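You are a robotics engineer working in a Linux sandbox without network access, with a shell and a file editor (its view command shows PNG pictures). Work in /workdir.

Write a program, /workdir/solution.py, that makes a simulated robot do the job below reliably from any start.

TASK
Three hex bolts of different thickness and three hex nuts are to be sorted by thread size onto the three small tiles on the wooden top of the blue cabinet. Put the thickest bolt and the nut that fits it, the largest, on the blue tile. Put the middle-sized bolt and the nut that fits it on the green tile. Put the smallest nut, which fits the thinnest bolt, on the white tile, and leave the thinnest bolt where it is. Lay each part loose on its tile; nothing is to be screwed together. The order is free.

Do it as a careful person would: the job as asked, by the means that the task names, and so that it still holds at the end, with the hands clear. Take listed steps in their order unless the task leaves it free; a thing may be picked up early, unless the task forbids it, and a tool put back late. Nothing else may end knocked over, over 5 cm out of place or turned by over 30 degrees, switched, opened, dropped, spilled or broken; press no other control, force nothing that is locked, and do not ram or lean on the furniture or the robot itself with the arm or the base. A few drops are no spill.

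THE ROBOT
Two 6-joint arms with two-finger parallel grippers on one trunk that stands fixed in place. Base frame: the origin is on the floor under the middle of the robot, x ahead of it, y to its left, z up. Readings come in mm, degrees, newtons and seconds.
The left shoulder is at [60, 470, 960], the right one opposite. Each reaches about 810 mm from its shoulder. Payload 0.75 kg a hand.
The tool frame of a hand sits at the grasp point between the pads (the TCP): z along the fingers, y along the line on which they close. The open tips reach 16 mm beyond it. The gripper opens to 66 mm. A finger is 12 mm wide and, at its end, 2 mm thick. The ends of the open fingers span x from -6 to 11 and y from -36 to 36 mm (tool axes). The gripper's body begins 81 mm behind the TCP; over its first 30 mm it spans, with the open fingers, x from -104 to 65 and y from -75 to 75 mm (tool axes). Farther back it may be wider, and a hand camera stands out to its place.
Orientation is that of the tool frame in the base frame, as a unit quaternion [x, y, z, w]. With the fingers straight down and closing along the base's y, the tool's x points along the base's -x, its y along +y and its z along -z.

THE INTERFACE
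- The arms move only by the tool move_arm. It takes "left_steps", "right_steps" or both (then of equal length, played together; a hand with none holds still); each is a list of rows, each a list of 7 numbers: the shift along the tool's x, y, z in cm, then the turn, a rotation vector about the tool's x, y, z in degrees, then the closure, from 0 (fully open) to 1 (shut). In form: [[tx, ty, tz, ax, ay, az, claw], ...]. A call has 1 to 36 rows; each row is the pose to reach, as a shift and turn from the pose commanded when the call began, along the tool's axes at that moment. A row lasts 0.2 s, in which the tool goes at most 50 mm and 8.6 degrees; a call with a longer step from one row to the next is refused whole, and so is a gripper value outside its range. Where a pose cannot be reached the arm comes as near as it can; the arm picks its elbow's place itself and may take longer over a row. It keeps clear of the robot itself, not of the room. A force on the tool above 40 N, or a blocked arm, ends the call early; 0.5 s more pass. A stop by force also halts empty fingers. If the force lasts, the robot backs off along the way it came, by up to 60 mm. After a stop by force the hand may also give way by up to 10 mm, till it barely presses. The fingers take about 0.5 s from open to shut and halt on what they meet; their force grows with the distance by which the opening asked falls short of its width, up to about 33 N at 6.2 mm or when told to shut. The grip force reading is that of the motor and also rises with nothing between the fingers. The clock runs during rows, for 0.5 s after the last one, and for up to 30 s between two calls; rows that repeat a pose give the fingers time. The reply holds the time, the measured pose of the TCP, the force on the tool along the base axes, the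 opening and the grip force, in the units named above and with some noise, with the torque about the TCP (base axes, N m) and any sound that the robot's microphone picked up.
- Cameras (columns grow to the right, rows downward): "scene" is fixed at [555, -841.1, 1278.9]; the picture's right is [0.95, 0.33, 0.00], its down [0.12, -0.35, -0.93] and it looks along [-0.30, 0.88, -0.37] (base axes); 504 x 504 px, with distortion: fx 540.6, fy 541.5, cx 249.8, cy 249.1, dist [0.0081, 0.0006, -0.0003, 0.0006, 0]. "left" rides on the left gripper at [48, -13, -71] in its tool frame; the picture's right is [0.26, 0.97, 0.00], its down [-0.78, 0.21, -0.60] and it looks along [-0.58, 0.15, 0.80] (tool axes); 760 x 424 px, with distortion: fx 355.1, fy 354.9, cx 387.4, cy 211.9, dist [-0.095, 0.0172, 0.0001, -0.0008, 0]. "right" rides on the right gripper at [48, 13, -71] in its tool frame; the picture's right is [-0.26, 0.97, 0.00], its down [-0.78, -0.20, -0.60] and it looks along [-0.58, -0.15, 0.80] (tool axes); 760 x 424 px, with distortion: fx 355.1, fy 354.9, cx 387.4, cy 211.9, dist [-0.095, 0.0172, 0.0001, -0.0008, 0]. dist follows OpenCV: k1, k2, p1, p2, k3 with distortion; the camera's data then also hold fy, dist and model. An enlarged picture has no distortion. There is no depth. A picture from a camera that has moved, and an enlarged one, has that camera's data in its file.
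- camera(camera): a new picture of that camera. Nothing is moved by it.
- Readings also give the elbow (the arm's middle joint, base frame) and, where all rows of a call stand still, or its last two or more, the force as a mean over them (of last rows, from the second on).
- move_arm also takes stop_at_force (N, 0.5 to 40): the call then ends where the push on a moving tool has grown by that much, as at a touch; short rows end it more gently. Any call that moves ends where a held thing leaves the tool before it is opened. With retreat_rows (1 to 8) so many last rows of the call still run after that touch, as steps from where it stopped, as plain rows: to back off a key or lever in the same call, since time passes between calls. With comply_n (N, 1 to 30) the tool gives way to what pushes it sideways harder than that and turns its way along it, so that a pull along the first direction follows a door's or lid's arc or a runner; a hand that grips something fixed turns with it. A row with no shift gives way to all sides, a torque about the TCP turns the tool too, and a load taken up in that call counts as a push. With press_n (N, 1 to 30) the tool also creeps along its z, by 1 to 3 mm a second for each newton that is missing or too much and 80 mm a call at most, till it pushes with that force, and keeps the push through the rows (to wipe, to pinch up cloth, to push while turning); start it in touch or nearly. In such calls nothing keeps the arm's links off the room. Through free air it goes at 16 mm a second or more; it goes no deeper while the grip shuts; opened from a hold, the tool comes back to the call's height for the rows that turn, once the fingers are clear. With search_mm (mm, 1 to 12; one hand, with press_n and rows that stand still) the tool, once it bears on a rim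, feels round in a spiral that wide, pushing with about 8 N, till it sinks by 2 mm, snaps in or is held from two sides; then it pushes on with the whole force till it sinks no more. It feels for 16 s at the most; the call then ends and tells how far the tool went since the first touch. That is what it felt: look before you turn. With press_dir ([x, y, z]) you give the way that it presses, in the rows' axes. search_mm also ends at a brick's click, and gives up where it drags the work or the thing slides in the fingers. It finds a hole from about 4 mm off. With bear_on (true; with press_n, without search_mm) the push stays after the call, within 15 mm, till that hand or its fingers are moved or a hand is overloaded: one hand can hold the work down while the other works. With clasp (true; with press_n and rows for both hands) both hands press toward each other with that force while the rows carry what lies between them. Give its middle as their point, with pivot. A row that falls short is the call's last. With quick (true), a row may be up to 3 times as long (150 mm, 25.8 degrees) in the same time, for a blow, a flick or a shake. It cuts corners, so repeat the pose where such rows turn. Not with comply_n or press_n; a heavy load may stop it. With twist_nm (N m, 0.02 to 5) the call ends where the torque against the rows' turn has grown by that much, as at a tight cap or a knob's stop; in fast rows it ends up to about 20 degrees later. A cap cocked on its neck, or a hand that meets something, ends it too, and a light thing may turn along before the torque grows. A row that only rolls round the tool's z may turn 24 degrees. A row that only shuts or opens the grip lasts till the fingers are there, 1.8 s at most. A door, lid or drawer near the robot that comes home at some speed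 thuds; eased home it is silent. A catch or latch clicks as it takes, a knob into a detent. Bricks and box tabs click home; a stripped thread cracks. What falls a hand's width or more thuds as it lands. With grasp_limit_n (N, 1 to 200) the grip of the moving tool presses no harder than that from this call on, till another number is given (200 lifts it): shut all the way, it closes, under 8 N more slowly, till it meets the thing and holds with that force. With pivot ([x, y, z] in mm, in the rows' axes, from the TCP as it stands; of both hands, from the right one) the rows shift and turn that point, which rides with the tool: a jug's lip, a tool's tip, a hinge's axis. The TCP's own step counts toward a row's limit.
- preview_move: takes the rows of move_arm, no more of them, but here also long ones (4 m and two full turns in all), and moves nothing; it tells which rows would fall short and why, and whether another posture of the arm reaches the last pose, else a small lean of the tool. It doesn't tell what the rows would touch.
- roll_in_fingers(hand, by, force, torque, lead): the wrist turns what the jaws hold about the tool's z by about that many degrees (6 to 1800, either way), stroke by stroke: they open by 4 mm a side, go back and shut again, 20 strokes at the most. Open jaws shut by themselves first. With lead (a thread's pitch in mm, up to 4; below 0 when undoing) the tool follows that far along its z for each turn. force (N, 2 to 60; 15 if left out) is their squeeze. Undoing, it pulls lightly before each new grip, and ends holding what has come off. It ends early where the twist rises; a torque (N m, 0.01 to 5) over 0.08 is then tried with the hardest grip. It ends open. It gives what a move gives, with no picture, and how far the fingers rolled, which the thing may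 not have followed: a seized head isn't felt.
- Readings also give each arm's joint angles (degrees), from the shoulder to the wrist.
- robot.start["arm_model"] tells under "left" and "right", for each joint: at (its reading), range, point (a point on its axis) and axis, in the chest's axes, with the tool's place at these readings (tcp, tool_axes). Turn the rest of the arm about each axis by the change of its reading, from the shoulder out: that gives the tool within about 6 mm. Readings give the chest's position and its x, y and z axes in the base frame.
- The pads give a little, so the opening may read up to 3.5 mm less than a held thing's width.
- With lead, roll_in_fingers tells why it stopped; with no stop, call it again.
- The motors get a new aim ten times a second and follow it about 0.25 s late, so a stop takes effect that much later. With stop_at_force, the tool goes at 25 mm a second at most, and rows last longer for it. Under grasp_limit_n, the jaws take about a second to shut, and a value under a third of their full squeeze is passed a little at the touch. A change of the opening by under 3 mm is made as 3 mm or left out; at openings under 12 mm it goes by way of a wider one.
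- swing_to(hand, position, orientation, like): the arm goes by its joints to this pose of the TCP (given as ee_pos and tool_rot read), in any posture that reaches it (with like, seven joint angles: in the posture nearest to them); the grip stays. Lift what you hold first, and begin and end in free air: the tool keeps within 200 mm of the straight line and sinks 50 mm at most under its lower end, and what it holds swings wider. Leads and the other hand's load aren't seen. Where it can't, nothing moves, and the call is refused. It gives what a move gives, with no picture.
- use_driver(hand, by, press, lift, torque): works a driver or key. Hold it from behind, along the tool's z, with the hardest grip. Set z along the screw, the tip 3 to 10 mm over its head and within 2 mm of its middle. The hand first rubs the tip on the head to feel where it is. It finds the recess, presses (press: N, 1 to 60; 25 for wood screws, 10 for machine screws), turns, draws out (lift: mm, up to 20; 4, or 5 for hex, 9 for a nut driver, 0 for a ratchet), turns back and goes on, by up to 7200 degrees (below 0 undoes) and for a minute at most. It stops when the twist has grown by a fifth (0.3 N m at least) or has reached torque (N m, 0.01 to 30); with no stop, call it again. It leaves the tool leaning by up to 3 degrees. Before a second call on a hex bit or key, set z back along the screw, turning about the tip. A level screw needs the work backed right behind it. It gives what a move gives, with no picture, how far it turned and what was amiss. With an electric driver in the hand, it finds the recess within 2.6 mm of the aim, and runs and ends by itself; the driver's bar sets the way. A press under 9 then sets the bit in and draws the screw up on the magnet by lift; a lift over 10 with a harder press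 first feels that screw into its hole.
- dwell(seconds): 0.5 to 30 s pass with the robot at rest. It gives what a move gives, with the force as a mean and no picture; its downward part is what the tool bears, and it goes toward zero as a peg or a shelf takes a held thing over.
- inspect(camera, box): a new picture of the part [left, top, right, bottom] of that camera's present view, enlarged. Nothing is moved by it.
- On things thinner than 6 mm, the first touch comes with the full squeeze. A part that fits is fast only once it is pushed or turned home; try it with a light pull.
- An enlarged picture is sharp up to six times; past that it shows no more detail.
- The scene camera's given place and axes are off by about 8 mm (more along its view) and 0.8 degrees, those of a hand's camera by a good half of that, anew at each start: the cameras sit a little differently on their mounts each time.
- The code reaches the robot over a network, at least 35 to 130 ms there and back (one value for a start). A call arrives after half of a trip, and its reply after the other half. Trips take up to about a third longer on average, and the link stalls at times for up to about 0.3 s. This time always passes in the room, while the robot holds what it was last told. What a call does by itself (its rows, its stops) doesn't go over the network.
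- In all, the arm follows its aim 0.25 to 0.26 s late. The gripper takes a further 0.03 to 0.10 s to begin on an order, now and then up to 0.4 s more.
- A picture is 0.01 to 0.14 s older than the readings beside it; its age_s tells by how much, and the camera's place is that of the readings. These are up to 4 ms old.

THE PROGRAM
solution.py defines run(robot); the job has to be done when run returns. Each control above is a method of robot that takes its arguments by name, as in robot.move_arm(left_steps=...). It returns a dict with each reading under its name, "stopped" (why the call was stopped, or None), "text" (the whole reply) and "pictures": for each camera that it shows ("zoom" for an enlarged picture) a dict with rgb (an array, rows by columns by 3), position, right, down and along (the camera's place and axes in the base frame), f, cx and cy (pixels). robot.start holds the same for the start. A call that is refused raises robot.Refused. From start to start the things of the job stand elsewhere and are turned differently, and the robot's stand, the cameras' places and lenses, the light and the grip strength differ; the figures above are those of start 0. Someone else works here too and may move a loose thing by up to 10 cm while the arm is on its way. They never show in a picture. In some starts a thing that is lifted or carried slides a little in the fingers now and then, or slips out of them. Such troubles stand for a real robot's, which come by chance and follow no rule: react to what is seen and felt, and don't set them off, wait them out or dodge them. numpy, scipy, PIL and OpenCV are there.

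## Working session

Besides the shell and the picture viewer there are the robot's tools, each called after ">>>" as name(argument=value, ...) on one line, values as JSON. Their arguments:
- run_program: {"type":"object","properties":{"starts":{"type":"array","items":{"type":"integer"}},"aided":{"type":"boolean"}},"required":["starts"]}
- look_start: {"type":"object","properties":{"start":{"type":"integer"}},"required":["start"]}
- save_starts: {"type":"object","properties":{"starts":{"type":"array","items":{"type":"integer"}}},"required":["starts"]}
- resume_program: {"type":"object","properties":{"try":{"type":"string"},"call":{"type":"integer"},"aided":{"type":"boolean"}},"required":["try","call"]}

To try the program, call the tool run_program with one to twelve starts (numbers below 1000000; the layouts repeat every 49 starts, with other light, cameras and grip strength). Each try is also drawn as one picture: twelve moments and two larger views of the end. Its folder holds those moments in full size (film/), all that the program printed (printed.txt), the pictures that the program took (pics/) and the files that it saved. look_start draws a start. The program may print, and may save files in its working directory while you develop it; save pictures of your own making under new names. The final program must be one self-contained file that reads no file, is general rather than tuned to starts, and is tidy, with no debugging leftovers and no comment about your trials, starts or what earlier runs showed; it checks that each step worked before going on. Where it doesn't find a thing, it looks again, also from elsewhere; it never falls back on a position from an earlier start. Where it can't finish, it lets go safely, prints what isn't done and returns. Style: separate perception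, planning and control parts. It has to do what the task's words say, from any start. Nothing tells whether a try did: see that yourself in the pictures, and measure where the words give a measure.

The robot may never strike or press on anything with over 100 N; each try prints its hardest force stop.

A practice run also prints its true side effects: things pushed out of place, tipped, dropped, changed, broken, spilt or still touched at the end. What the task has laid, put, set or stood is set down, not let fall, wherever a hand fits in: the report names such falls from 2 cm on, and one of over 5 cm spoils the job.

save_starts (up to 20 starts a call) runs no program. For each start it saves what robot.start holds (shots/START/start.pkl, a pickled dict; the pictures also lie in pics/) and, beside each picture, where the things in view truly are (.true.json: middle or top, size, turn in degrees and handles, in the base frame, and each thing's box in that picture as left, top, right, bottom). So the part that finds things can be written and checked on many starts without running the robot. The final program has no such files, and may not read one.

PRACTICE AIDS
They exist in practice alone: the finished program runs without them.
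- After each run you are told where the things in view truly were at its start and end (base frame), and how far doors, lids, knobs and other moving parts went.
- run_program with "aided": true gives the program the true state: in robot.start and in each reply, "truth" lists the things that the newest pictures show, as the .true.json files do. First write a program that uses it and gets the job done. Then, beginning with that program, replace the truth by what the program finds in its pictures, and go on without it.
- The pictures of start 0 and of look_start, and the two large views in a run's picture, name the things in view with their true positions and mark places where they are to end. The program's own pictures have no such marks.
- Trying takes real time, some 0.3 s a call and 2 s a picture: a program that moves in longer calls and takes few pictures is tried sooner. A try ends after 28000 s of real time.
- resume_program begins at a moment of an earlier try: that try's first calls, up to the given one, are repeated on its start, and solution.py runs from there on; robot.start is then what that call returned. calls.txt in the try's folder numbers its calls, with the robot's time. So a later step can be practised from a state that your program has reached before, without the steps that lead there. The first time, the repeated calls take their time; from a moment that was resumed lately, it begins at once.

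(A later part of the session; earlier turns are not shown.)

```bash
cd /workdir/dev; cat src/40_finding.py src/45_survey.py
```

```text
# =============================================================================
# Perception: surfaces, tiles and loose parts
# =============================================================================

# Colours are (log red/green, log blue/green); those of the surfaces count from the wood's,
# which takes out the light's and the camera's cast.
WOOD_COLOUR = np.array([0.26, -0.33])
SURFACE_COLOURS = {"blue": (-0.54, 0.53), "green": (-0.45, 0.10), "white": (-0.23, 0.25), "wood": (0, 0)}
TILE_COLOURS = ("blue", "green", "white")
GLAZE_INSET, GLAZE_HEIGHT = 0.7, 3.0
GOOD_FIT, FAIR_FIT = 0.5, 0.42


@dataclass
class Tile:
    colour: str
    pose: np.ndarray  # the middle of its top, with x along its length

    @property
    def place(self):
        return self.pose[:3, 3]

    @property
    def corners(self):
        signs = np.array([[1, 1, 0], [-1, 1, 0], [-1, -1, 0], [1, -1, 0]])
        return carry(self.pose, signs * [TILE_LENGTH / 2, TILE_WIDTH / 2, 0])

    def margins(self, points):
        """How far inside the tile's edge each point lies."""
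        local = np.abs((points - self.place) @ self.pose[:3, :2])
        return ([TILE_LENGTH / 2, TILE_WIDTH / 2] - local).min(axis=-1)

    def margin(self, points):
        return self.margins(points).min()


class Blob:
    """Something small that stands out from the surface at the height `support`."""

    def __init__(self, view, evidence, support):
        self.evidence, self.support = evidence, support
        moments = cv2.moments(evidence)
        self.middle = view.on_level(np.array([moments["m10"], moments["m01"]]) / max(moments["m00"], 1e-6),
                                    support + 4)
        self.area = (evidence > 0.2).sum() / view.scale(self.middle) ** 2


def disc(diameter):
    side = 2 * max(1, round(diameter / 2)) + 1
    return cv2.getStructuringElement(cv2.MORPH_ELLIPSE, (side, side))


def distance_from(mask):
    return np.minimum(cv2.distanceTransform((~mask).astype(np.uint8), cv2.DIST_L2, 3), 1e4)


def grown(mask, pixels):
    return distance_from(mask) <= pixels


def without_gaps(mask, pixels):
    return ~grown(~grown(mask, pixels), pixels)


def patches(mask, least_area):
    """The outlines of a mask's larger patches."""
    outlines = cv2.findContours(mask.astype(np.uint8), cv2.RETR_EXTERNAL, cv2.CHAIN_APPROX_NONE)[0]
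    return [outline for outline in outlines if cv2.contourArea(outline) > least_area]


def filled(outline, like):
    return cv2.drawContours(np.zeros(like.shape, np.uint8), [outline], -1, 1, -1) > 0


def wood_colour(colours):
    """The wood's colour under the cast that best explains these colours as wood and tiles."""
    step = 0.02
    bins = np.arange(-1.2, 1.21, step)
    counts = np.histogram2d(*(colours - WOOD_COLOUR + step / 2).T, bins=[bins, bins])[0]
    density = np.sqrt(cv2.GaussianBlur(counts, (0, 0), 1.5))
    support = density + sum(np.roll(density, -np.round(np.array(offset) / step).astype(int), axis=(0, 1))
                            for offset in SURFACE_COLOURS.values())
    casts = np.stack(np.meshgrid(bins[:-1], bins[:-1], indexing="ij"), axis=-1).reshape(-1, 2)
    likelihood = np.exp(-(casts ** 2).sum(axis=1) / 0.2 ** 2 / 2)
    return WOOD_COLOUR + casts[(support.ravel() * likelihood).argmax()]


@functools.lru_cache(maxsize=4)
def surfaces(view):
    """For the wood and for each tile's colour, the pixels that show it."""
    logs = np.log(cv2.GaussianBlur(view.rgb.astype(np.float32), (0, 0), 0.9) + 4)
    colour, light = logs[..., [0, 2]] - logs[..., 1:2], logs[..., 1]
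    usable = view.free & (light > np.log(22))
    colour -= wood_colour(colour[usable][::7])
    distances = np.array([np.hypot(colour[..., 0] - red, colour[..., 1] - blue)
                          for red, blue in SURFACE_COLOURS.values()])
    nearest = np.where(usable & (distances.min(axis=0) < 0.25), distances.argmin(axis=0), -1)
    masks = {name: nearest == index for index, name in enumerate(SURFACE_COLOURS)}
    if masks["wood"].mean() > 0.01:
        masks["white"] &= light > np.median(light[masks["wood"]]) - 0.05
    return masks


def measure_levels(view):
    """For each whole tile in view, its middle on the table, judged by how large it looks."""
    masks, found = surfaces(view), []
    for colour in TILE_COLOURS:
        for outline in patches(cv2.morphologyEx(masks[colour].astype(np.uint8), cv2.MORPH_OPEN, disc(2)), 500):
            patch = filled(outline, view.free)
            rim = grown(patch, 0.2 * np.sqrt(patch.sum())) & ~grown(patch, 3)
            cut_off = patch[[0, -1]].any() or patch[:, [0, -1]].any() or (grown(patch, 2) & ~view.free).any()
            rays = view.on_level(outline[:, 0], view.eye[2] - 1000) - view.eye
            flat = rays[:, :2].astype(np.float32)
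            middle, sides, angle = cv2.minAreaRect(flat)
            smear = GLAZE_HEIGHT / 1000 * np.abs(turn("z", angle)[:2, :2].T @ middle)
            expected = np.array([TILE_LENGTH, TILE_WIDTH])[::1 if sides[0] > sides[1] else -1]
            shares = (expected - 2 * GLAZE_INSET + smear) / sides
            if (not cut_off and masks["wood"][rim].mean() > 0.5 and abs(np.log(shares[0] / shares[1])) < 0.15
                    and cv2.contourArea(flat) > 0.82 * sides[0] * sides[1] and np.hypot(*middle) < 3700):
                top = view.eye + np.r_[middle, -1000] * np.average(shares, weights=expected ** 2)
                found.append(top - UP * (TILE_HEIGHT - GLAZE_HEIGHT / 2))
    return found


def from_above(view, image, frame, cell, cells, outside=0):
    """An image that belongs to the view, laid out on a level grid around `frame`'s origin."""
    steps = np.arange(-cells, cells + 1) * cell
    grid = carry(frame, np.stack(np.meshgrid(steps, steps, [0.0], indexing="ij"), axis=-1)[:, :, 0])
    return cv2.remap(image.astype(np.float32), view.project(grid).astype(np.float32), None,
                     cv2.INTER_LINEAR, borderValue=outside)


def match_tile(view, guess, reach, turns, cell):
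    """The tile near `guess` that best parts its colour from the wood, and how well (2 at best).

    What the view leaves open, as when it shows only one edge, stays as guessed.
    """
    masks, rim = surfaces(view), 10.0
    votes = masks[guess.colour].astype(np.float32) - masks["wood"]
    steps = np.arange(-round(reach / cell), round(reach / cell) + 1)
    cells = steps[-1] + round((TILE_LENGTH / 2 + rim) / cell) + 1
    inner, outer = (2 * np.round((np.array([TILE_WIDTH, TILE_LENGTH]) / 2 + more) / cell - 0.5).astype(int) + 1
                    for more in (0, rim))
    best = (-np.inf, 0.0, guess)
    for angle in turns:
        frame = guess.pose @ turn("z", angle)
        laid = from_above(view, votes, frame, cell, cells)
        inside, whole = (cv2.boxFilter(laid, -1, tuple(box.tolist()), normalize=False) for box in (inner, outer))
        score = inside / inner.prod() - (whole - inside) / (outer.prod() - inner.prod())
        score = score[np.ix_(steps + cells, steps + cells)]
        merit = score - 0.03 * (steps[:, None] ** 2 + steps ** 2) / steps[-1] ** 2 - 1e-4 * abs(angle)
        i, j = np.unravel_index(merit.argmax(), merit.shape)
        if merit[i, j] > best[0]:
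            best = merit[i, j], score[i, j], Tile(guess.colour, frame @ shift(steps[i] * cell, steps[j] * cell, 0))
    return best[2], best[1]


def standing_out(view, region, scale):
    """How much each pixel of a region differs from its surface: fully if metal, a little if dark."""
    image = cv2.GaussianBlur(view.rgb, (0, 0), max(0.5, 0.25 * scale))
    image[~region] = np.median(image[region], axis=0)
    surface = cv2.medianBlur(image, 2 * min(100, round(20 * scale)) + 1).astype(np.float32) + 4
    image, size = image.astype(np.float32) + 4, np.linalg.norm(surface, axis=2)
    brightness = (image * surface).sum(axis=2) / size ** 2
    tint = np.linalg.norm(image - brightness[..., None] * surface, axis=2) / size
    metal = np.clip(np.maximum((tint - 0.05) / 0.04, (brightness - 1.4) / 0.2), 0, 1)
    return region * np.maximum(metal, 0.3 * np.clip((0.75 - brightness) / 0.15, 0, 1))


def surface_regions(view, scale):
    """Each surface's name and its extent in the picture, with whatever lies on it; tiles first."""
    masks, regions = surfaces(view), []
    for colour in TILE_COLOURS:
        plain = cv2.morphologyEx(masks[colour].astype(np.uint8), cv2.MORPH_OPEN, disc(2 * scale))
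        regions += [(colour, filled(cv2.convexHull(outline), plain))
                    for outline in patches(plain, 900 * scale ** 2)]
    wood = np.zeros_like(view.free)
    for outline in patches(masks["wood"], 900 * scale ** 2):
        wood |= filled(outline, wood)
    wood = without_gaps(wood, 12 * scale)
    for colour, region in regions:
        wood &= ~grown(region & masks[colour], 3 * scale + 1)
    return [(name, ~grown(~(region & view.free), scale + 1)) for name, region in regions + [("wood", wood)]]


def find_blobs(view, level, tiles):
    """Small things on the wood and on the known tiles; those well inside a surface come first."""
    scale = view.scale(view.on_level(view.size / 2, level))
    found = []
    for name, region in surface_regions(view, scale):
        if not region.any() or (name != "wood" and name not in tiles):
            continue
        evidence = standing_out(view, region, scale)
        solid = cv2.GaussianBlur(np.minimum(evidence, 0.3), (0, 0), max(0.5, 0.8 * scale)) > 0.16
        inside = np.minimum(distance_from(~region) / scale, 12)
        for outline in patches(grown(solid, 2.5 * scale), 0):
            blob = Blob(view, evidence * filled(outline, solid), level + TILE_HEIGHT * (name != "wood"))
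            length = max(cv2.minAreaRect(outline)[1]) / view.scale(blob.middle)
            if 12 < blob.area < 2500 and length < 120 and (name == "wood" or tiles[name].margin(blob.middle) > -25):
                found.append((np.average(inside, weights=blob.evidence) * min(blob.area, 100), blob))
    return [blob for _, blob in sorted(found, key=lambda entry: -entry[0])]


def identify(view, blob, give_tilt):
    """Fits of all models to a blob. An unusual rest and leaving the blob uncovered count against a fit."""
    pixels = np.argwhere(blob.evidence > 0.2)[:, ::-1]
    extent = np.linalg.norm(pixels - view.project(blob.middle), axis=1).max() / view.scale(blob.middle)
    search, fits = EdgeSearch(view, blob.middle, max(extent, 35) + 15), []
    for model in MODELS:
        middle = view.on_level(view.project(blob.middle), blob.support + model.middle[2])
        reach = abs(extent - model.radius) + 0.2 * model.radius + 3
        headings = np.arange(0, model.symmetry, model.heading_step)
        part = fit_part(search, model, middle, headings, reach, 6.0, give_tilt)
        covered = blob.evidence[silhouette(view, part, 0.7)].sum() / blob.evidence.sum()
        fits.append(replace(part, score=part.score - 0.5 * max(0, 0.9 - covered) - 0.12 * (not model.usual)))
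    return fits


def silhouette(view, part, margin):
    shapes = [view.cover(carry(part.pose, np.vstack(prism.rims))) for prism in part.model.prisms]
    return grown(np.any(shapes, axis=0), margin * view.scale(part.middle))


def seated(view, part, level, tiles):
    """The part moved along the line of sight till it rests on a tile, or else on the wood."""
    def at(height):
        middle = view.on_level(view.project(part.middle), height + part.model.middle[2])
        return replace(part, pose=shift(*middle) @ turn("z", part.heading) @ shift(*-part.model.middle))

    raised = at(level + TILE_HEIGHT)
    return raised if any(tile.margin(raised.middle) > 0 for tile in tiles.values()) else at(level)


def sight_part(view, expected, models, reach, rise):
    """The best fit of the models within `reach` mm beside and `rise` mm above or below the expected part."""
    search = EdgeSearch(view, expected.middle, reach + 1.5 * expected.model.radius + 5)
    distance, fits = np.linalg.norm(expected.middle - view.eye), []
    for model in models:
        headings = expected.heading + np.arange(-24, 25, model.heading_step)
        layers = round(rise / distance * max(model.radius, 14) / 0.9)
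        for lift in np.arange(-layers, layers + 1) * rise / max(layers, 1):
            middle = view.on_level(view.project(expected.middle), expected.place[2] + model.middle[2] + lift)
            part = fit_part(search, model, middle, headings, reach, min(rise, 8.0), 3.0)
            surprise = (part.place[2] - expected.place[2]) / (rise + 5)
            fits.append(replace(part, score=part.score - 0.06 * surprise ** 2))
    return max(fits, key=lambda part: part.score)


def sight_tile(view, expected):
    """The tile as a close view shows it near its expected place, or None."""
    tile, _ = match_tile(view, expected, 36.0, range(-10, 11, 2), 1.5)
    masks, cell, cells = surfaces(view), 2.0, 50
    glaze, wood = (from_above(view, masks[name], tile.pose, cell, cells) for name in (tile.colour, "wood"))
    steps = np.abs(np.arange(-cells, cells + 1) * cell)
    beyond = np.maximum(steps[:, None] - TILE_LENGTH / 2, steps - TILE_WIDTH / 2)
    inside, around = beyond < -5, (beyond > 8) & (beyond < 20)
    agreeing, disagreeing = glaze[inside].sum(), wood[inside].sum() + glaze[around].sum()
    return tile if agreeing > max(0.12 * inside.sum(), 4 * disagreeing) else None


def sight_fingers(view, tip, opening):
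    """The pose in which a hand's camera sees its own fingertips, and how well they fit."""
    shape, search, trials = FingerTips(opening), EdgeSearch(view, tip[:3, 3], 70), []
    for depth in np.arange(-18, 19, 1.5):
        pose = nudged(tip, depth * unit(tip[:3, 3] - view.eye))
        agreement, moved = search.slide(shape, pose, 16)
        trials.append((agreement, nudged(pose, view.pose[:3, :2] @ moved / view.scale(pose[:3, 3]))))
    return fit_edges(view, shape, max(trials, key=lambda trial: trial[0])[1], 30.0, 0.6, 0.6)


# =============================================================================
# Perception: the robot's eyes and the chart of the cabinet's top
# =============================================================================

class Eye:
    """The fixed camera. It gives its whole view, or an enlarged one around a point."""

    TILT_ERROR = 0.7

    def __init__(self, robot, name):
        self.robot, self.name = robot, name
        self.first_picture = robot.start["pictures"][name]

    def camera(self):
        return Camera(self.first_picture)

    def picture(self, point, radius):
        if point is None:
            return self.robot.camera(camera=self.name)["pictures"][self.name]
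        box = self.camera().box_around(point, radius)
        return self.robot.inspect(camera=self.name, box=box)["pictures"]["zoom"]

    def look(self, point=None, radius=None):
        return View(self.picture(point, radius))


class HandEye(Eye):
    """A hand's camera. It finds out how it sits on its mount by looking at the open fingertips."""

    TILT_ERROR = 3.0

    def __init__(self, robot, arm):
        super().__init__(robot, arm.side)
        self.arm = arm
        self.stated_mount = np.linalg.inv(arm.tip) @ Camera(self.first_picture).pose
        self.mount, self.mount_fit = self.stated_mount, FAIR_FIT

    def camera(self):
        return Camera(self.first_picture, self.arm.tip @ self.mount)

    def look(self, point=None, radius=None):
        arm, picture = self.arm, self.picture(point, radius)
        arm.reading = nudged(Camera(picture).pose @ np.linalg.inv(self.stated_mount), arm.origin)
        if point is None and arm.opening > FULL_OPENING - 2:
            self.calibrate(View(picture, arm.tip @ self.stated_mount))
        return View(picture, arm.tip @ self.mount,
                    [carry(arm.tip, hull) for hull in FingerTips(arm.opening).hulls])

    def calibrate(self, view):
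        tip, fit = sight_fingers(view, self.arm.tip, self.arm.opening)
        if fit > self.mount_fit:
            self.mount, self.mount_fit = np.linalg.inv(tip) @ view.pose, fit


class Room:
    """How far places are from things that may be tall: whatever is neither wood nor tile."""

    CELL, CELLS = 5.0, 150

    def __init__(self, view, centre, tiles):
        def laid_out(mask):
            return from_above(view, mask, shift(*centre), self.CELL, self.CELLS) > 0.5

        self.centre, self.eye = centre, view.eye
        flat = np.any([surfaces(view)["wood"]] + [grown(view.cover(tile.corners), 3) for tile in tiles], axis=0)
        labels = cv2.connectedComponents(laid_out(flat).astype(np.uint8))[1]
        top = without_gaps(labels == 1 + np.bincount(labels.ravel(), minlength=2)[1:].argmax(), 4)
        past_front_edge = np.cumsum(top.sum(axis=1) > 30)[:, None] > 8
        areas = {"standing": np.logical_or.accumulate(top) & laid_out(view.free) & ~top,
                 "unknown": past_front_edge & ~top, "edge": ~top}
        self.distances = {name: (distance_from(area) - distance_from(~area)) * self.CELL
                          for name, area in areas.items()}

    def distance(self, area, points):
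        """From what is "standing" on the top, from what is "unknown" beside it, or from any "edge"."""
        cells = ((points - self.centre)[..., :2] / self.CELL).round().astype(int) + self.CELLS
        return self.distances[area][tuple(np.clip(cells, 0, 2 * self.CELLS).T)]

    def clearance(self, area, points):
        """A point in the air is clear if nothing stands under it, or if the top is seen through it."""
        rays = unit(points - self.eye)
        steepness = np.maximum(-rays[:, 2], 0.01)
        behind = points + rays * ((points[:, 2] - self.centre[2]) / steepness)[:, None]
        return np.maximum(self.distance(area, points), np.minimum(self.distance(area, behind), 0)
                          + np.maximum(self.distance(area, behind), 0) * steepness)


@dataclass
class Hint:
    """What handling has taught about a place: a weight for or against a part of this name."""
    name: tuple
    place: np.ndarray
    weight: float


class Chart:
    """What lies where on the cabinet's top, gathered from one or more views.

    `centre` is a point on the wood among the tiles; it is measured if it is not known yet.
    """

    def __init__(self, centre, hints):
        self.centre, self.hints = centre, hints
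        self.tiles, self.parts, self.room = {}, {}, None
        self.things = []  # for each thing seen, its fits with the best one first
        self.specks = []  # places of things that fit no model

    @property
    def level(self):
        return self.centre[2]

    def missing(self):
        return [name for name in (*TILE_COLOURS, *NAMES) if name not in {**self.tiles, **self.parts}]

    def lies_on(self, name, colour):
        return (name in self.parts and colour in self.tiles
                and self.tiles[colour].margin(self.parts[name].points) > 0)

    def clutter(self, apart_from):
        """Points on all loose things but one."""
        others = [fits[0].points for fits in self.things if not any(fit is apart_from for fit in fits)]
        specks = [speck for speck in self.specks if flat_distance(apart_from.points, speck).min() > 12]
        return np.vstack([self.centre - 1000 * UP] + others + specks)

    def take_in(self, eye):
        view = eye.look()
        if self.centre is None:
            self.centre = self.measure_centre(eye, view)
        if self.centre is None:
            return
        drift = self.drift(view)
        view.pose = nudged(view.pose, -drift)
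        self.add_tiles(view)
        self.room = self.room or Room(view, self.centre, self.tiles.values())
        close_ups = []
        for blob in find_blobs(view, self.level, self.tiles):
            if sum(part.score > GOOD_FIT and part.model.usual for part in self.parts.values()) == len(NAMES):
                break
            examined = any(seen.shows(blob.middle, 30 * seen.scale(blob.middle)) for seen in close_ups)
            if not examined and flat_distance(blob.middle, self.centre) < 650:
                close_up = eye.look(blob.middle + drift, 60)
                close_up.pose = nudged(close_up.pose, -drift)
                self.add_things(close_up, blob.middle, eye.TILT_ERROR)
                self.name_things()
                close_ups.append(close_up)

    @staticmethod
    def measure_centre(eye, view):
        rough = measure_levels(view)
        fine = [place for middle in rough for place in measure_levels(eye.look(middle, 115))] or rough
        return np.r_[np.mean(fine, axis=0)[:2], np.median(fine, axis=0)[2]] if fine else None

    def drift(self, view):
        """How far the charted tiles appear displaced in a further view."""
        best, drift = 0.8, np.zeros(3)
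        for tile in self.tiles.values():
            seen, score = match_tile(view, tile, 45.0, (-4, 0, 4), 3.0)
            if score > best:
                best, drift = score, seen.place - tile.place
        return drift

    def add_tiles(self, view):
        for colour in set(TILE_COLOURS) - set(self.tiles):
            guess = Tile(colour, shift(*self.centre + TILE_HEIGHT * UP))
            tile, score = match_tile(view, guess, 480.0, range(-90, 90, 5), 3.0)
            if score > 1.12:
                self.tiles[colour] = match_tile(view, tile, 8.0, range(-4, 5), 1.0)[0]

    def add_things(self, view, target, give_tilt):
        """Identifies what a close-up shows in its middle or at the target."""
        blobs = sorted(find_blobs(view, self.level, self.tiles), key=lambda blob: -blob.evidence.sum())
        while blobs:
            taken = np.any([~view.free] + [silhouette(view, fits[0], 1.5) for fits in self.things], axis=0)
            whole = blobs.pop(0)
            blob = Blob(view, whole.evidence * ~taken, whole.support)
            central = view.shows(blob.middle, 22 * view.scale(blob.middle))
            if blob.area < 15 or not (central or flat_distance(blob.middle, target) < 30):
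                continue
            fits = [seated(view, part, self.level, self.tiles) for part in identify(view, blob, give_tilt)
                    if part.score > 0 and taken[silhouette(view, part, 0)].mean() < 0.2 + 0.4 * part.model.usual]
            fits.sort(key=lambda part: -part.score)
            if fits and fits[0].score > FAIR_FIT:
                self.things = [old for old in self.things if not fits[0].contains(old[0].middle)] + [fits]
                blobs.append(blob)
            elif blob.area > 0.8 * whole.area:
                self.specks.append(blob.middle)

    def name_things(self):
        """Shares the six names out among the things so that they fit best overall."""
        merits, fits = np.zeros((len(self.things), len(NAMES))), {}
        for row, thing in enumerate(self.things):
            for part in thing:
                at = row, NAMES.index(part.model.name)
                merit = part.score + sum(hint.weight for hint in self.hints if hint.name == part.model.name
                                         and flat_distance(hint.place, part.place) < 15)
                if merit > max(merits[at], FAIR_FIT):
                    merits[at], fits[at] = merit, part
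        pairs = zip(*linear_sum_assignment(merits ** 2, maximize=True))
        self.parts = {fits[at].model.name: fits[at] for at in pairs if at in fits}
```

```bash
cd /workdir/dev; cat src/50_kinematics.py src/60_planning.py src/70_control.py
```

```text
# =============================================================================
# Planning: the arms' kinematics
# =============================================================================

def tip_pose(place, facing, lean=0.0, roll=0.0):
    """Fingers down with their tips at `place`, closing across the heading `facing`.

    With `lean` they point ahead along that heading, with `roll` to its left.
    """
    return shift(*place) @ turn("z", facing) @ turn("x", roll) @ turn("y", 180 - lean)


class Kinematics:
    """Joint angles: azimuth, upper arm's elevation, elbow's bend, and the wrist's three turns."""

    LOWEST = np.array([-150, 15, 14, -120, 15, -165])
    HIGHEST = np.array([150, 150, 160, 120, 123, 165])

    def __init__(self, start, side):
        model = start["arm_model"][side]
        shoulder, elbow, wrist = np.array(model["point"])[[1, 3, 5]]
        self.shoulder = shoulder + start["chest position"]
        self.upper_arm = np.linalg.norm(elbow - shoulder)
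        self.forearm = np.linalg.norm(wrist - elbow)
        self.hand = np.linalg.norm(model["tcp"] - wrist) + TIP_REACH

    def joints(self, tip):
        upper, fore = self.upper_arm, self.forearm
        wrist = tip[:3, 3] - self.hand * tip[:3, 2] - self.shoulder
        stretch = (wrist @ wrist - upper ** 2 - fore ** 2) / (2 * upper * fore)
        bend = max(np.arccos(np.clip(stretch, -1, 1)), np.radians(self.LOWEST[2]))
        rise = (np.arctan2(wrist[2], np.hypot(*wrist[:2]))
                + np.arctan2(fore * np.sin(bend), upper + fore * np.cos(bend)))
        hand = (turn("z", heading(wrist)) @ turn("y", 90 - np.degrees(rise - bend))).T @ tip
        return np.array([heading(wrist), np.degrees(rise), np.degrees(bend), heading(hand[:, 2]),
                         np.degrees(np.arccos(np.clip(hand[2, 2], -1, 1))),
                         heading([-hand[2, 0], hand[2, 1]])])

    def tip(self, joints):
        azimuth, rise, bend, twist, pitch, roll = joints
        return (shift(*self.shoulder) @ turn("z", azimuth) @ turn("y", 90 - rise)
                @ shift(0, 0, self.upper_arm) @ turn("y", bend) @ shift(0, 0, self.forearm)
                @ turn("z", twist) @ turn("y", pitch) @ turn("z", roll) @ shift(0, 0, self.hand))

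    def tilted(self, tip, spin):
        """The pose with the hand turned about the wrist."""
        return nudged(tip @ shift(0, 0, -self.hand), spin=spin) @ shift(0, 0, self.hand)

    def limited(self, joints):
        return np.clip(joints, self.LOWEST, self.HIGHEST)

    def spare(self, joints):
        """How many degrees are left to the nearest limit."""
        return np.minimum(joints - self.LOWEST, self.HIGHEST - joints).min()

    def azimuth(self, place):
        return heading(place - self.shoulder)

    def line(self, start, goal, pace):
        """Joint angles that take the tips straight from start to goal in steps of `pace` mm.

        The hand turns about the vertical in the direction that its last joint allows.
        """
        def swing_and_facing(pose):
            facing = heading([pose[1, 1] - pose[0, 0], -pose[0, 1] - pose[1, 0]])
            azimuth = self.azimuth(pose[:3, 3])
            return np.r_[pose[:3, 3], spin_between(tip_pose(pose[:3, 3], facing), pose),
                         azimuth + wrapped(facing - azimuth)]

        first, last = swing_and_facing(start), swing_and_facing(goal)
        change = last - first
        steps = int(np.ceil(max(np.linalg.norm(change[:3]) / pace, np.linalg.norm(change[3:]) / 6, 1)))
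        return [self.limited(self.joints(nudged(tip_pose(way[:3], way[6]), spin=way[3:6])))
                for way in np.linspace(first, last, steps + 1)[1:]]


# =============================================================================
# Planning: grasps, places and ways
# =============================================================================

CARRY_HEIGHT = 38.0  # of the tips over the wood: clear of a bolt on a tile, and no more
HIGH_CARRY_HEIGHT = 85.0
TRAVEL_HEIGHT = 135.0  # of the empty tips over the shoulders

# Outermost points of the gripper's rail, motor, camera and wrist, in the frame between the tips.
GRIPPER_BODY = np.array([[x, side * y, z] for side in (-1, 1) for x, y, z in (
    (25, 50, -55), (-25, 50, -55), (35, 78, -100), (-35, 78, -100), (68, 35, -90),
    (-104, 35, -115), (-140, 35, -150), (40, 40, -220), (-40, 40, -220))], float)


@dataclass
class Stance:
    """How a hand stands with its tips on a surface, around a part at `place`."""
    place: np.ndarray
    facing: float
    lean: float
    roll: float
    opening: float
    cost: float = 0.0

    def tip(self, height=0.0):
        tilts = np.abs(np.sin(np.radians([self.lean, self.roll])))
        lowest_corner = tilts @ [FingerTips.HALF_WIDTH, self.opening / 2 + FingerTips.THICKNESS]
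        offset = carry(turn("z", self.facing), [0.1 * self.lean, 0, lowest_corner + height])
        return tip_pose(self.place + offset, self.facing, self.lean, self.roll)

    def backed_off(self, back, away):
        """The tips drawn back along the fingers, and toward the camera's side."""
        return self.tip() @ shift(back, 0, -away)

    def finger_points(self):
        return carry(self.tip(), [[x * (5 + 0.3 * up), side * (self.opening / 2 + out), -up]
                                  for x in (-1, 0, 1) for side in (-1, 1)
                                  for up, out in ((1, -4), (1, 2), (8, 5), (16, 8), (26, 12))])


@dataclass
class Transfer:
    side: str
    part: Part
    pick: Stance
    drop: Stance
    tile: Tile  # None where the part is only passed on by way of the wood
    cost: float


def shortfall(value, wanted):
    return np.maximum(0, wanted - value)


class Planner:
    """Weighs the ways in which one arm can move one part."""

    def __init__(self, side, kinematics, chart, part):
        self.side, self.kinematics, self.chart, self.part = side, kinematics, chart, part
        self.clutter = cKDTree(chart.clutter(apart_from=part))

    def intrusion(self, tip, area):
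        """How much nearer than is safe the gripper's body comes; its high points count less."""
        body = carry(tip, GRIPPER_BODY)
        weights = np.clip((300 - body[:, 2] + self.chart.level) / 150, 0.2, 1)
        return (weights * shortfall(self.chart.room.clearance(area, body), 25)).max()

    def cost(self, stance):
        tip = stance.tip()
        postures = [self.kinematics.joints(pose) for pose in (tip, shift(0, 0, CARRY_HEIGHT) @ tip)]
        spare = min(self.kinematics.spare(joints) for joints in postures)
        if spare < 8:
            return np.inf
        fingers = stance.finger_points()
        gap = self.clutter.query(fingers)[0].min()
        low = fingers[fingers[:, 2] < self.chart.level + TILE_HEIGHT]
        if len(low):
            gap = min([gap] + [-tile.margins(low).max() for tile in self.chart.tiles.values()])
        return ((shortfall(postures[1][2], 55) / 12) ** 2 + (shortfall(spare, 20) / 10) ** 2
                + (postures[0][5] / 90) ** 2 + (shortfall(gap, 18) / 8) ** 2 + 2 * shortfall(gap, 3)
                + 0.2 * self.intrusion(tip, "standing") + 0.015 * self.intrusion(tip, "unknown"))

    def feasible(self, stances):
        costed = [replace(stance, cost=stance.cost + self.cost(stance)) for stance in stances]
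        return [stance for stance in costed if stance.cost < np.inf]

    def picks(self, failed):
        """Grasps of the part. One like a grasp that has failed is worth less."""
        part, stances = self.part, []
        for angle, lean, roll, play in itertools.product(
                part.model.grip_headings, range(-30, 41, 10), (0, -10, 10, -20, 20), (20, 10)):
            facing = part.heading + angle
            repeats = sum(flat_distance(old.place, part.place) < 15 and abs(wrapped(old.facing - facing)) < 25
                          for old in failed)
            cost = (lean / (12 + min(part.model.height, 10))) ** 2 + (roll / 8) ** 2 + (20 - play) / 8 + repeats
            stances.append(Stance(part.place, facing, lean, roll, part.model.grip_width + play, cost))
        return self.feasible(stances)

    def drops(self, places, margin):
        """For each lean, the best way to set the part down. `margin` tells how safely points lie."""
        model, options = self.part.model, []
        half_length, half_width = np.abs(model.points[:, :2]).max(axis=0)
        footprint = [[x * half_length, y * half_width, 4] for x in (-1, -0.5, 0, 0.5, 1) for y in (-1, 1)]
        for place, swing in itertools.product(places, range(-90, 91, 15)):
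            facing = self.kinematics.azimuth(place) + swing
            points = carry(shift(*place) @ turn("z", facing), footprint)
            inside, gap = margin(points), self.clutter.query(points)[0].min()
            if inside > 8 and gap > 6:
                options.append((place, facing, (shortfall(inside, 26) / 9) ** 2 + (shortfall(gap, 32) / 11) ** 2))
        by_lean = [self.feasible(Stance(place, facing, lean, 0, model.grip_width + 14, cost)
                                 for place, facing, cost in options) for lean in range(-10, 51, 10)]
        return [min(stances, key=lambda stance: stance.cost) for stances in by_lean if stances]

    def transfers(self, tile, failed):
        """Ways to take the part to the tile."""
        grid = itertools.product(range(-55, 56, 11), (-9, 0, 9), [0])
        return self.paired(self.picks(failed), carry(tile.pose, list(grid)), tile.margin, tile)

    def relays(self, failed):
        """Ways to take the part to the bare wood midway between the arms, where both reach it."""
        def margin(points):
            return min([self.chart.room.distance("edge", points).min()]
                       + [-tile.margins(points).max() for tile in self.chart.tiles.values()]) - 15

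        grid = np.array(list(itertools.product(range(250, 480, 25), range(-75, 76, 25), [self.chart.level])))
        return self.paired(self.picks(failed), grid[flat_distance(grid, self.part.place) > 30], margin, None)

    def paired(self, picks, places, margin, tile):
        """A part comes down tilted by the change of lean, which a long one bears less well."""
        tolerance = 11 if self.part.model.kind == "bolt" else 17
        return [Transfer(self.side, self.part, pick, drop, tile,
                         pick.cost + drop.cost + (drop.lean / 28) ** 2 + ((drop.lean - pick.lean) / tolerance) ** 2)
                for drop in (self.drops(places, margin) if picks else []) for pick in picks]

    def carry_height(self, transfer):
        """Low, so that a part that slips falls little, unless the gripper has to clear something."""
        way = self.kinematics.line(transfer.pick.tip(CARRY_HEIGHT), transfer.drop.tip(CARRY_HEIGHT), 10)
        intrusions = [self.intrusion(self.kinematics.tip(joints), "standing") for joints in way]
        clear = max(intrusions) <= max(intrusions[0], intrusions[-1]) + 10
        return CARRY_HEIGHT if clear else HIGH_CARRY_HEIGHT


def plan_transfer(planners, tile, failed):
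    """The best way to the tile or, if there is no good one, to a place from which there may be."""
    options = [transfer for planner in planners for transfer in planner.transfers(tile, failed)]
    if not options:
        options = [transfer for planner in planners for transfer in planner.relays(failed)]
    if not options:
        raise Setback("no arm reaches it")
    return min(options, key=lambda transfer: transfer.cost)


def overhead(kinematics, tip):
    """The pose raised to the height at which an empty hand travels."""
    return nudged(tip, (kinematics.shoulder[2] + TRAVEL_HEIGHT - tip[2, 3]) * UP)


def travelling(kinematics, azimuth, radius, lean=0.0):
    place = carry(shift(*kinematics.shoulder) @ turn("z", azimuth), [radius, 0, TRAVEL_HEIGHT])
    return tip_pose(place, azimuth, lean)


def plan_parking(kinematics, side, scene):
    """A high, drawn-in pose that keeps the arm out of the middle of the scene camera's view."""
    def off_centre(pose):
        hand = carry(pose, np.vstack([GRIPPER_BODY, np.zeros(3)]))
        return -(unit(hand - scene.eye) @ scene.pose[:3, 2]).max()

    return max((travelling(kinematics, -SIDES[side] * inward, 210) for inward in (65, 30, 0, -30)), key=off_centre)


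def plan_lookouts(chart, wanted):
    """Places to look at with a hand's camera: where wanted parts were put, then all over the top."""
    likely = [hint.place[:2] for hint in reversed(chart.hints) if hint.name in wanted and hint.weight > 0]
    return likely + [(x, side * y) for side in (1, -1) for y in (70, 270) for x in (290, 410, 530)]


def plan_vantage(kinematics, chart, place):
    """A pose, clear of tall things, from which the hand's camera sees a place."""
    azimuth = heading(place - kinematics.shoulder[:2])
    for radius in np.arange(np.clip(flat_distance(place, kinematics.shoulder) - 90, 211, 500), 210, -30):
        tip = travelling(kinematics, azimuth, radius, lean=shortfall(-radius, -400) / 5)
        if chart.room.distance("standing", tip[:3, 3]) > 70 if chart.room else tip[0, 3] < 330:
            return tip
    return travelling(kinematics, azimuth, 210)


# =============================================================================
# Control: the arms
# =============================================================================

class Arm:
    """Moves one arm's fingertips to poses on the chart, allowing for the lag of its soft joints."""

    ROWS_PER_CALL = 36
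    ROW_SHIFT, ROW_TURN = 45.0, 8.0
    TOUCH_STEP, TOUCH_FORCE = 2.0, 4.5

    def __init__(self, robot, side):
        self.robot, self.side = robot, side
        self.kinematics = Kinematics(robot.start, side)
        self.origin = np.zeros(3)  # what has to be added to a reading to get a place on the chart
        self.tilt = np.zeros(3)  # how the hand is turned from what the motors tell
        self.closure = 0.0
        # How many degrees each joint stays behind its aim when it turns back, and forth.
        self.lag = np.array([[-0.12, 0.22, -0.9, -0.1, -0.15, -0.15], [0.13, 2.15, 0.0, 0.1, 0.2, 0.2]])
        self.read(robot.start)
        self.aim, self.aim_is_known = self.reading, False

    @property
    def tip(self):
        return self.kinematics.tilted(self.reading, self.tilt)

    def read(self, reply):
        tcp = shift(*self.origin + reply[f"{self.side}_ee_pos"])
        tcp[:3, :3] = Rotation.from_quat(reply[f"{self.side}_tool_rot"]).as_matrix()
        self.reading = tcp @ shift(0, 0, TIP_REACH)
        self.opening = reply[f"{self.side}_width"]
        self.force = np.array(reply.get(f"{self.side}_mean force", reply[f"{self.side}_ft_force"]))

    def relocate(self, origin):
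        """Corrects where the arm is believed to stand on the chart; nothing moves."""
        by, self.origin = origin - self.origin, origin
        self.kinematics.shoulder = self.kinematics.shoulder + by
        self.reading, self.aim = nudged(self.reading, by), nudged(self.aim, by)

    def lag_band(self, joints):
        """The lags at this posture: the shoulder lifts the harder, the farther the arm is out."""
        reach = flat_distance(self.kinematics.tip(joints)[:3, 3], self.kinematics.shoulder)
        band = self.lag.copy()
        band[1, 1] += 0.0048 * (reach - 450)
        return band

    def move(self, *goals, pace=30.0, opening=None, free_air=True):
        """Takes the tips straight from goal to goal. Moves in free air also refine the lags."""
        kinematics = self.kinematics
        if opening is not None:
            self.closure = 1 - opening / FULL_OPENING
        stations = [self.reading] + [kinematics.tilted(goal, -self.tilt) for goal in goals]
        path = [kinematics.joints(self.reading)]
        for start, goal in zip(stations, stations[1:]):
            path += kinematics.line(start, goal, pace)
        lag, aims = kinematics.joints(self.aim) - path[0], []
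        for before, joints in zip(path, path[1:]):
            band = self.lag_band(joints)
            lag = np.clip(np.clip(lag, *band) + 12 * (joints - before), *band)
            aims.append(kinematics.tip(joints + lag))
        self.play(aims + aims[-1:] * 2)
        if free_air and self.aim_is_known:
            surprise = np.clip(path[-1] - kinematics.joints(self.reading), -0.6, 0.6)
            self.lag += 0.5 * surprise * (lag == band)
            self.lag[1] = np.maximum(self.lag[1], self.lag[0] + 0.05)

    def touch_down(self, goal, above, below):
        """Lowers the tips in small steps from over `goal` till they bear, and eases the push off."""
        pushes = []
        for height in np.arange(above, -below, -self.TOUCH_STEP):
            self.move(nudged(goal, height * UP), pace=8.0, free_air=False)
            pushes.append(self.force[2])
            held_up = self.tip[2, 3] - goal[2, 3] - height
            if pushes[-1] - min(pushes[-3:]) > self.TOUCH_FORCE or held_up > 7:
                self.move(self.tip, free_air=False)
                return
        raise Setback("there is no surface where one was seen")

    def grip(self, opening):
        self.closure = 1 - min(opening / FULL_OPENING, 1)
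        self.play([self.aim] * 4)

    def play(self, aims):
        """Sends tip poses as rows of move_arm. A call that ends early is a setback."""
        rows = [self.aim]
        for aim in aims:
            by, spin, last = aim[:3, 3] - rows[-1][:3, 3], spin_between(rows[-1], aim), rows[-1]
            count = int(max(np.linalg.norm(by) / self.ROW_SHIFT, np.linalg.norm(spin) / self.ROW_TURN)) + 1
            rows += [nudged(last, by * k / count, spin * k / count) for k in range(1, count + 1)]
        for first in range(1, len(rows), self.ROWS_PER_CALL):
            batch = rows[first:first + self.ROWS_PER_CALL]
            try:
                reply = self.robot.move_arm(**{f"{self.side}_steps": [self.row(aim) for aim in batch]})
            except self.robot.Refused as refusal:
                raise Setback(f"the {self.side} arm refused a move: {refusal}") from refusal
            self.read(reply)
            if reply["stopped"]:
                self.aim, self.aim_is_known = self.reading, False
                raise Setback(f"the {self.side} arm stopped: {reply['stopped']}")
            self.aim = batch[-1]

    def row(self, aim):
        step = shift(0, 0, TIP_REACH) @ np.linalg.inv(self.aim) @ aim @ shift(0, 0, -TIP_REACH)
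        return [*(step[:3, 3] / 10).tolist(), *spin_between(np.eye(4), step).tolist(), float(self.closure)]

    def fix_aim(self):
        """In free air: gives the arm an absolute aim, since rows only count from the last one."""
        tcp = nudged(self.aim, -self.origin) @ shift(0, 0, -TIP_REACH)
        with suppress(self.robot.Refused):
            reply = self.robot.swing_to(hand=self.side, position=tcp[:3, 3].tolist(),
                                        orientation=Rotation.from_matrix(tcp[:3, :3]).as_quat().tolist())
            self.read(reply)
            self.aim_is_known = not reply["stopped"]
```

```bash
cd /workdir/dev; cat src/80_hand.py
```

```text
# =============================================================================
# Control: picking up and setting down
# =============================================================================

class NotThere(Setback):
    """What lies at a charted place is not the part that was expected."""


class Hand:
    """An arm with its camera."""

    PAD_GIVE = 3.5

    def __init__(self, robot, side, scene):
        self.arm = Arm(robot, side)
        self.eye = HandEye(robot, self.arm)
        self.scene = scene
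        self.suspected_origin = self.arm.origin
        self.source = None  # the stance in which the part in the fingers was picked up

    def pick_up(self, part, stance):
        arm = self.arm
        vantage = stance.backed_off(40, 95)
        arm.move(overhead(arm.kinematics, vantage), vantage, opening=FULL_OPENING)
        self.eye.look()
        part, stance = self.home_in(part, stance, [part.model], reach=50, rise=28)
        arm.move(stance.backed_off(10, 40), pace=20, opening=stance.opening + 12)
        rivals = [model for model in MODELS if (model.kind, model.lying) == (part.model.kind, part.model.lying)]
        part, stance = self.home_in(part, stance, rivals, reach=14, rise=10)
        arm.move(stance.tip(16), pace=12, opening=stance.opening)
        part, stance = self.home_in(part, stance, [part.model], reach=8, rise=4)
        stance = self.straddle(part, stance)
        arm.grip(0)
        self.check_hold(part)
        self.source = stance

    def home_in(self, part, stance, models, reach, rise):
        """Looks at the part, and corrects the arm's place on the chart and the stance's facing by it."""
        arm = self.arm
        seen = sight_part(self.eye.look(part.middle, reach + part.model.radius + 8), part, models, reach, rise)
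        if seen.score < FAIR_FIT or seen.model is not part.model:
            raise NotThere("the hand's camera does not see it there")
        origin = arm.origin + part.place - seen.place
        if flat_distance(origin, arm.origin) > 28 and flat_distance(origin, self.suspected_origin) > 15:
            self.suspected_origin = origin
            raise Setback("it seems to have been moved")
        in_hand = carry(np.linalg.inv(arm.tip), seen.place)
        if part.model.usual:
            arm.tilt = np.clip(arm.tilt + 0.4 * np.degrees(np.cross(seen.pose[:3, 2], UP)), -6, 6)
        arm.relocate(arm.origin + part.place - carry(arm.tip, in_hand))
        turned = wrapped(seen.heading - part.heading, part.model.symmetry)
        return (replace(part, pose=nudged(part.pose, spin=turned * UP)),
                replace(stance, facing=stance.facing + turned))

    def straddle(self, part, stance):
        """Sets the open tips down on both sides of the part."""
        arm = self.arm
        for slack in (1.0, 1.3, 1.7):
            arm.touch_down(stance.tip(), above=5, below=12)
            part, stance = self.home_in(part, stance, [part.model], reach=8, rise=3)
            along, across, height = carry(turn("z", -stance.facing), (arm.tip - stance.tip())[:3, 3])
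            if abs(along) < 2.5 * slack and abs(across) < 3.5 * slack and height < 2.2 * slack:
                return stance
            arm.move(nudged(arm.tip, 12 * UP), pace=12)
        raise Setback("the fingers do not come down around it")

    def check_hold(self, part):
        width = part.model.grip_width
        if not width - self.PAD_GIVE < self.arm.opening < width / np.cos(np.pi / 6) + 0.5:
            raise Setback(f"the fingers hold something {self.arm.opening:.1f} mm wide")

    def deliver(self, transfer, height):
        """Carries the part at `height` over its source, and sets it down."""
        arm, stance, tile = self.arm, transfer.drop, transfer.tile
        self.carry_to(stance, height)
        self.check_hold(transfer.part)
        for _ in range(3 if tile else 0):
            seen = sight_tile(self.eye.look(), tile)
            if seen is None:
                raise Setback(f"the {tile.colour} tile is not where it was")
            place = carry(seen.pose @ np.linalg.inv(tile.pose), stance.place)
            correction, stance, tile = flat_distance(place, stance.place), replace(stance, place=place), seen
            if correction < 8:
                break
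            arm.move(stance.tip(CARRY_HEIGHT - TILE_HEIGHT), pace=12)
        self.set_down(stance)

    def carry_to(self, stance, height):
        arm = self.arm
        level = min(stance.place[2], self.source.place[2])
        lifted = nudged(arm.tip, shortfall(arm.tip[2, 3], level + height) * UP)
        arm.move(lifted, pace=12)
        rise = level - stance.place[2]
        arm.move(stance.tip(rise + height), stance.tip(rise + CARRY_HEIGHT - 3), pace=20)

    def set_down(self, stance):
        self.arm.touch_down(stance.tip(), above=10, below=20)
        self.arm.grip(stance.opening)
        self.source = None

    def withdraw(self):
        """Puts back what is still in the fingers, lets go and parks the arm."""
        arm = self.arm
        if self.source and arm.opening > 1:
            with suppress(Setback):
                self.carry_to(self.source, CARRY_HEIGHT)
                self.set_down(self.source)
        self.source = None
        for _ in range(3):
            with suppress(Setback):
                if arm.closure == 1:
                    arm.grip(arm.opening + 14)
                clear = nudged(arm.tip, 25 * UP)
                arm.move(clear, pace=12, free_air=False)
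                arm.move(overhead(arm.kinematics, clear @ shift(0, 0, -110)),
                         plan_parking(arm.kinematics, arm.side, self.scene.camera()), pace=40)
                break
        arm.fix_aim()


# =============================================================================
# Control: the job
# =============================================================================

class Sorter:
    """Charts the top afresh before each part, so that every step is checked by the next look."""

    ATTEMPTS, SEARCHES = 7, 2

    def __init__(self, robot):
        self.scene = Eye(robot, "scene")
        self.hands = {side: Hand(robot, side, self.scene) for side in SIDES}
        self.centre, self.hints, self.failed_picks = None, [], []
        self.attempts, self.vain_searches = Counter(), Counter()

    def sort(self):
        """Does the job as far as it can be done, and returns what is left of it."""
        for hand in sorted(self.hands.values(), key=lambda hand: -abs(hand.arm.tip[1, 3])):
            hand.withdraw()
        while True:
            chart = self.survey()
            left = [(name, colour) for name, colour in JOB if not chart.lies_on(name, colour)]
            doable = [(name, colour) for name, colour in left if name in chart.parts
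                      and colour in chart.tiles and self.attempts[name] < self.ATTEMPTS]
            if doable:
                self.attempt(chart, *min(doable, key=lambda step: self.attempts[step[0]]))
            elif not left or not self.worth_searching(chart):
                return left

    def worth_searching(self, chart):
        return [name for name in chart.missing() if self.vain_searches[name] < self.SEARCHES]

    def survey(self):
        """Charts the top with the scene camera, and looks with the hands for what that misses."""
        chart, busy = Chart(self.centre, self.hints), None
        chart.take_in(self.scene)
        for place in plan_lookouts(chart, chart.missing()):
            if not self.worth_searching(chart):
                break
            hand = self.hands["left" if place[1] > 0 else "right"]
            if busy not in (None, hand):
                busy.withdraw()
            busy = hand
            with suppress(Setback):
                hand.arm.move(plan_vantage(hand.arm.kinematics, chart, place), opening=FULL_OPENING)
                chart.take_in(hand.eye)
        if busy:
            busy.withdraw()
        self.vain_searches.update(chart.missing())
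        self.centre = chart.centre
        return chart

    def attempt(self, chart, name, colour):
        self.attempts[name] += 1
        part, hand = chart.parts[name], None
        planners = {side: Planner(side, hand.arm.kinematics, chart, part) for side, hand in self.hands.items()}
        try:
            transfer = plan_transfer(planners.values(), chart.tiles[colour], self.failed_picks)
            hand = self.hands[transfer.side]
            hand.pick_up(part, transfer.pick)
            for other in self.hands.values():
                other.arm.relocate(hand.arm.origin)
            hand.deliver(transfer, planners[transfer.side].carry_height(transfer))
            self.hints.append(Hint(name, transfer.drop.place, 0.1))
        except Setback as setback:
            print(f"M{name[1]} {name[0]}: {setback}; looking again.")
            if hand:
                self.failed_picks.append(transfer.pick)
            if isinstance(setback, NotThere):
                self.hints.append(Hint(name, part.place, -0.1))
        if hand:
            hand.withdraw()


def run(robot):
    for (kind, size), colour in Sorter(robot).sort():
        print(f"Not done: the M{size} {kind} is not seen on the {colour} tile.")
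```

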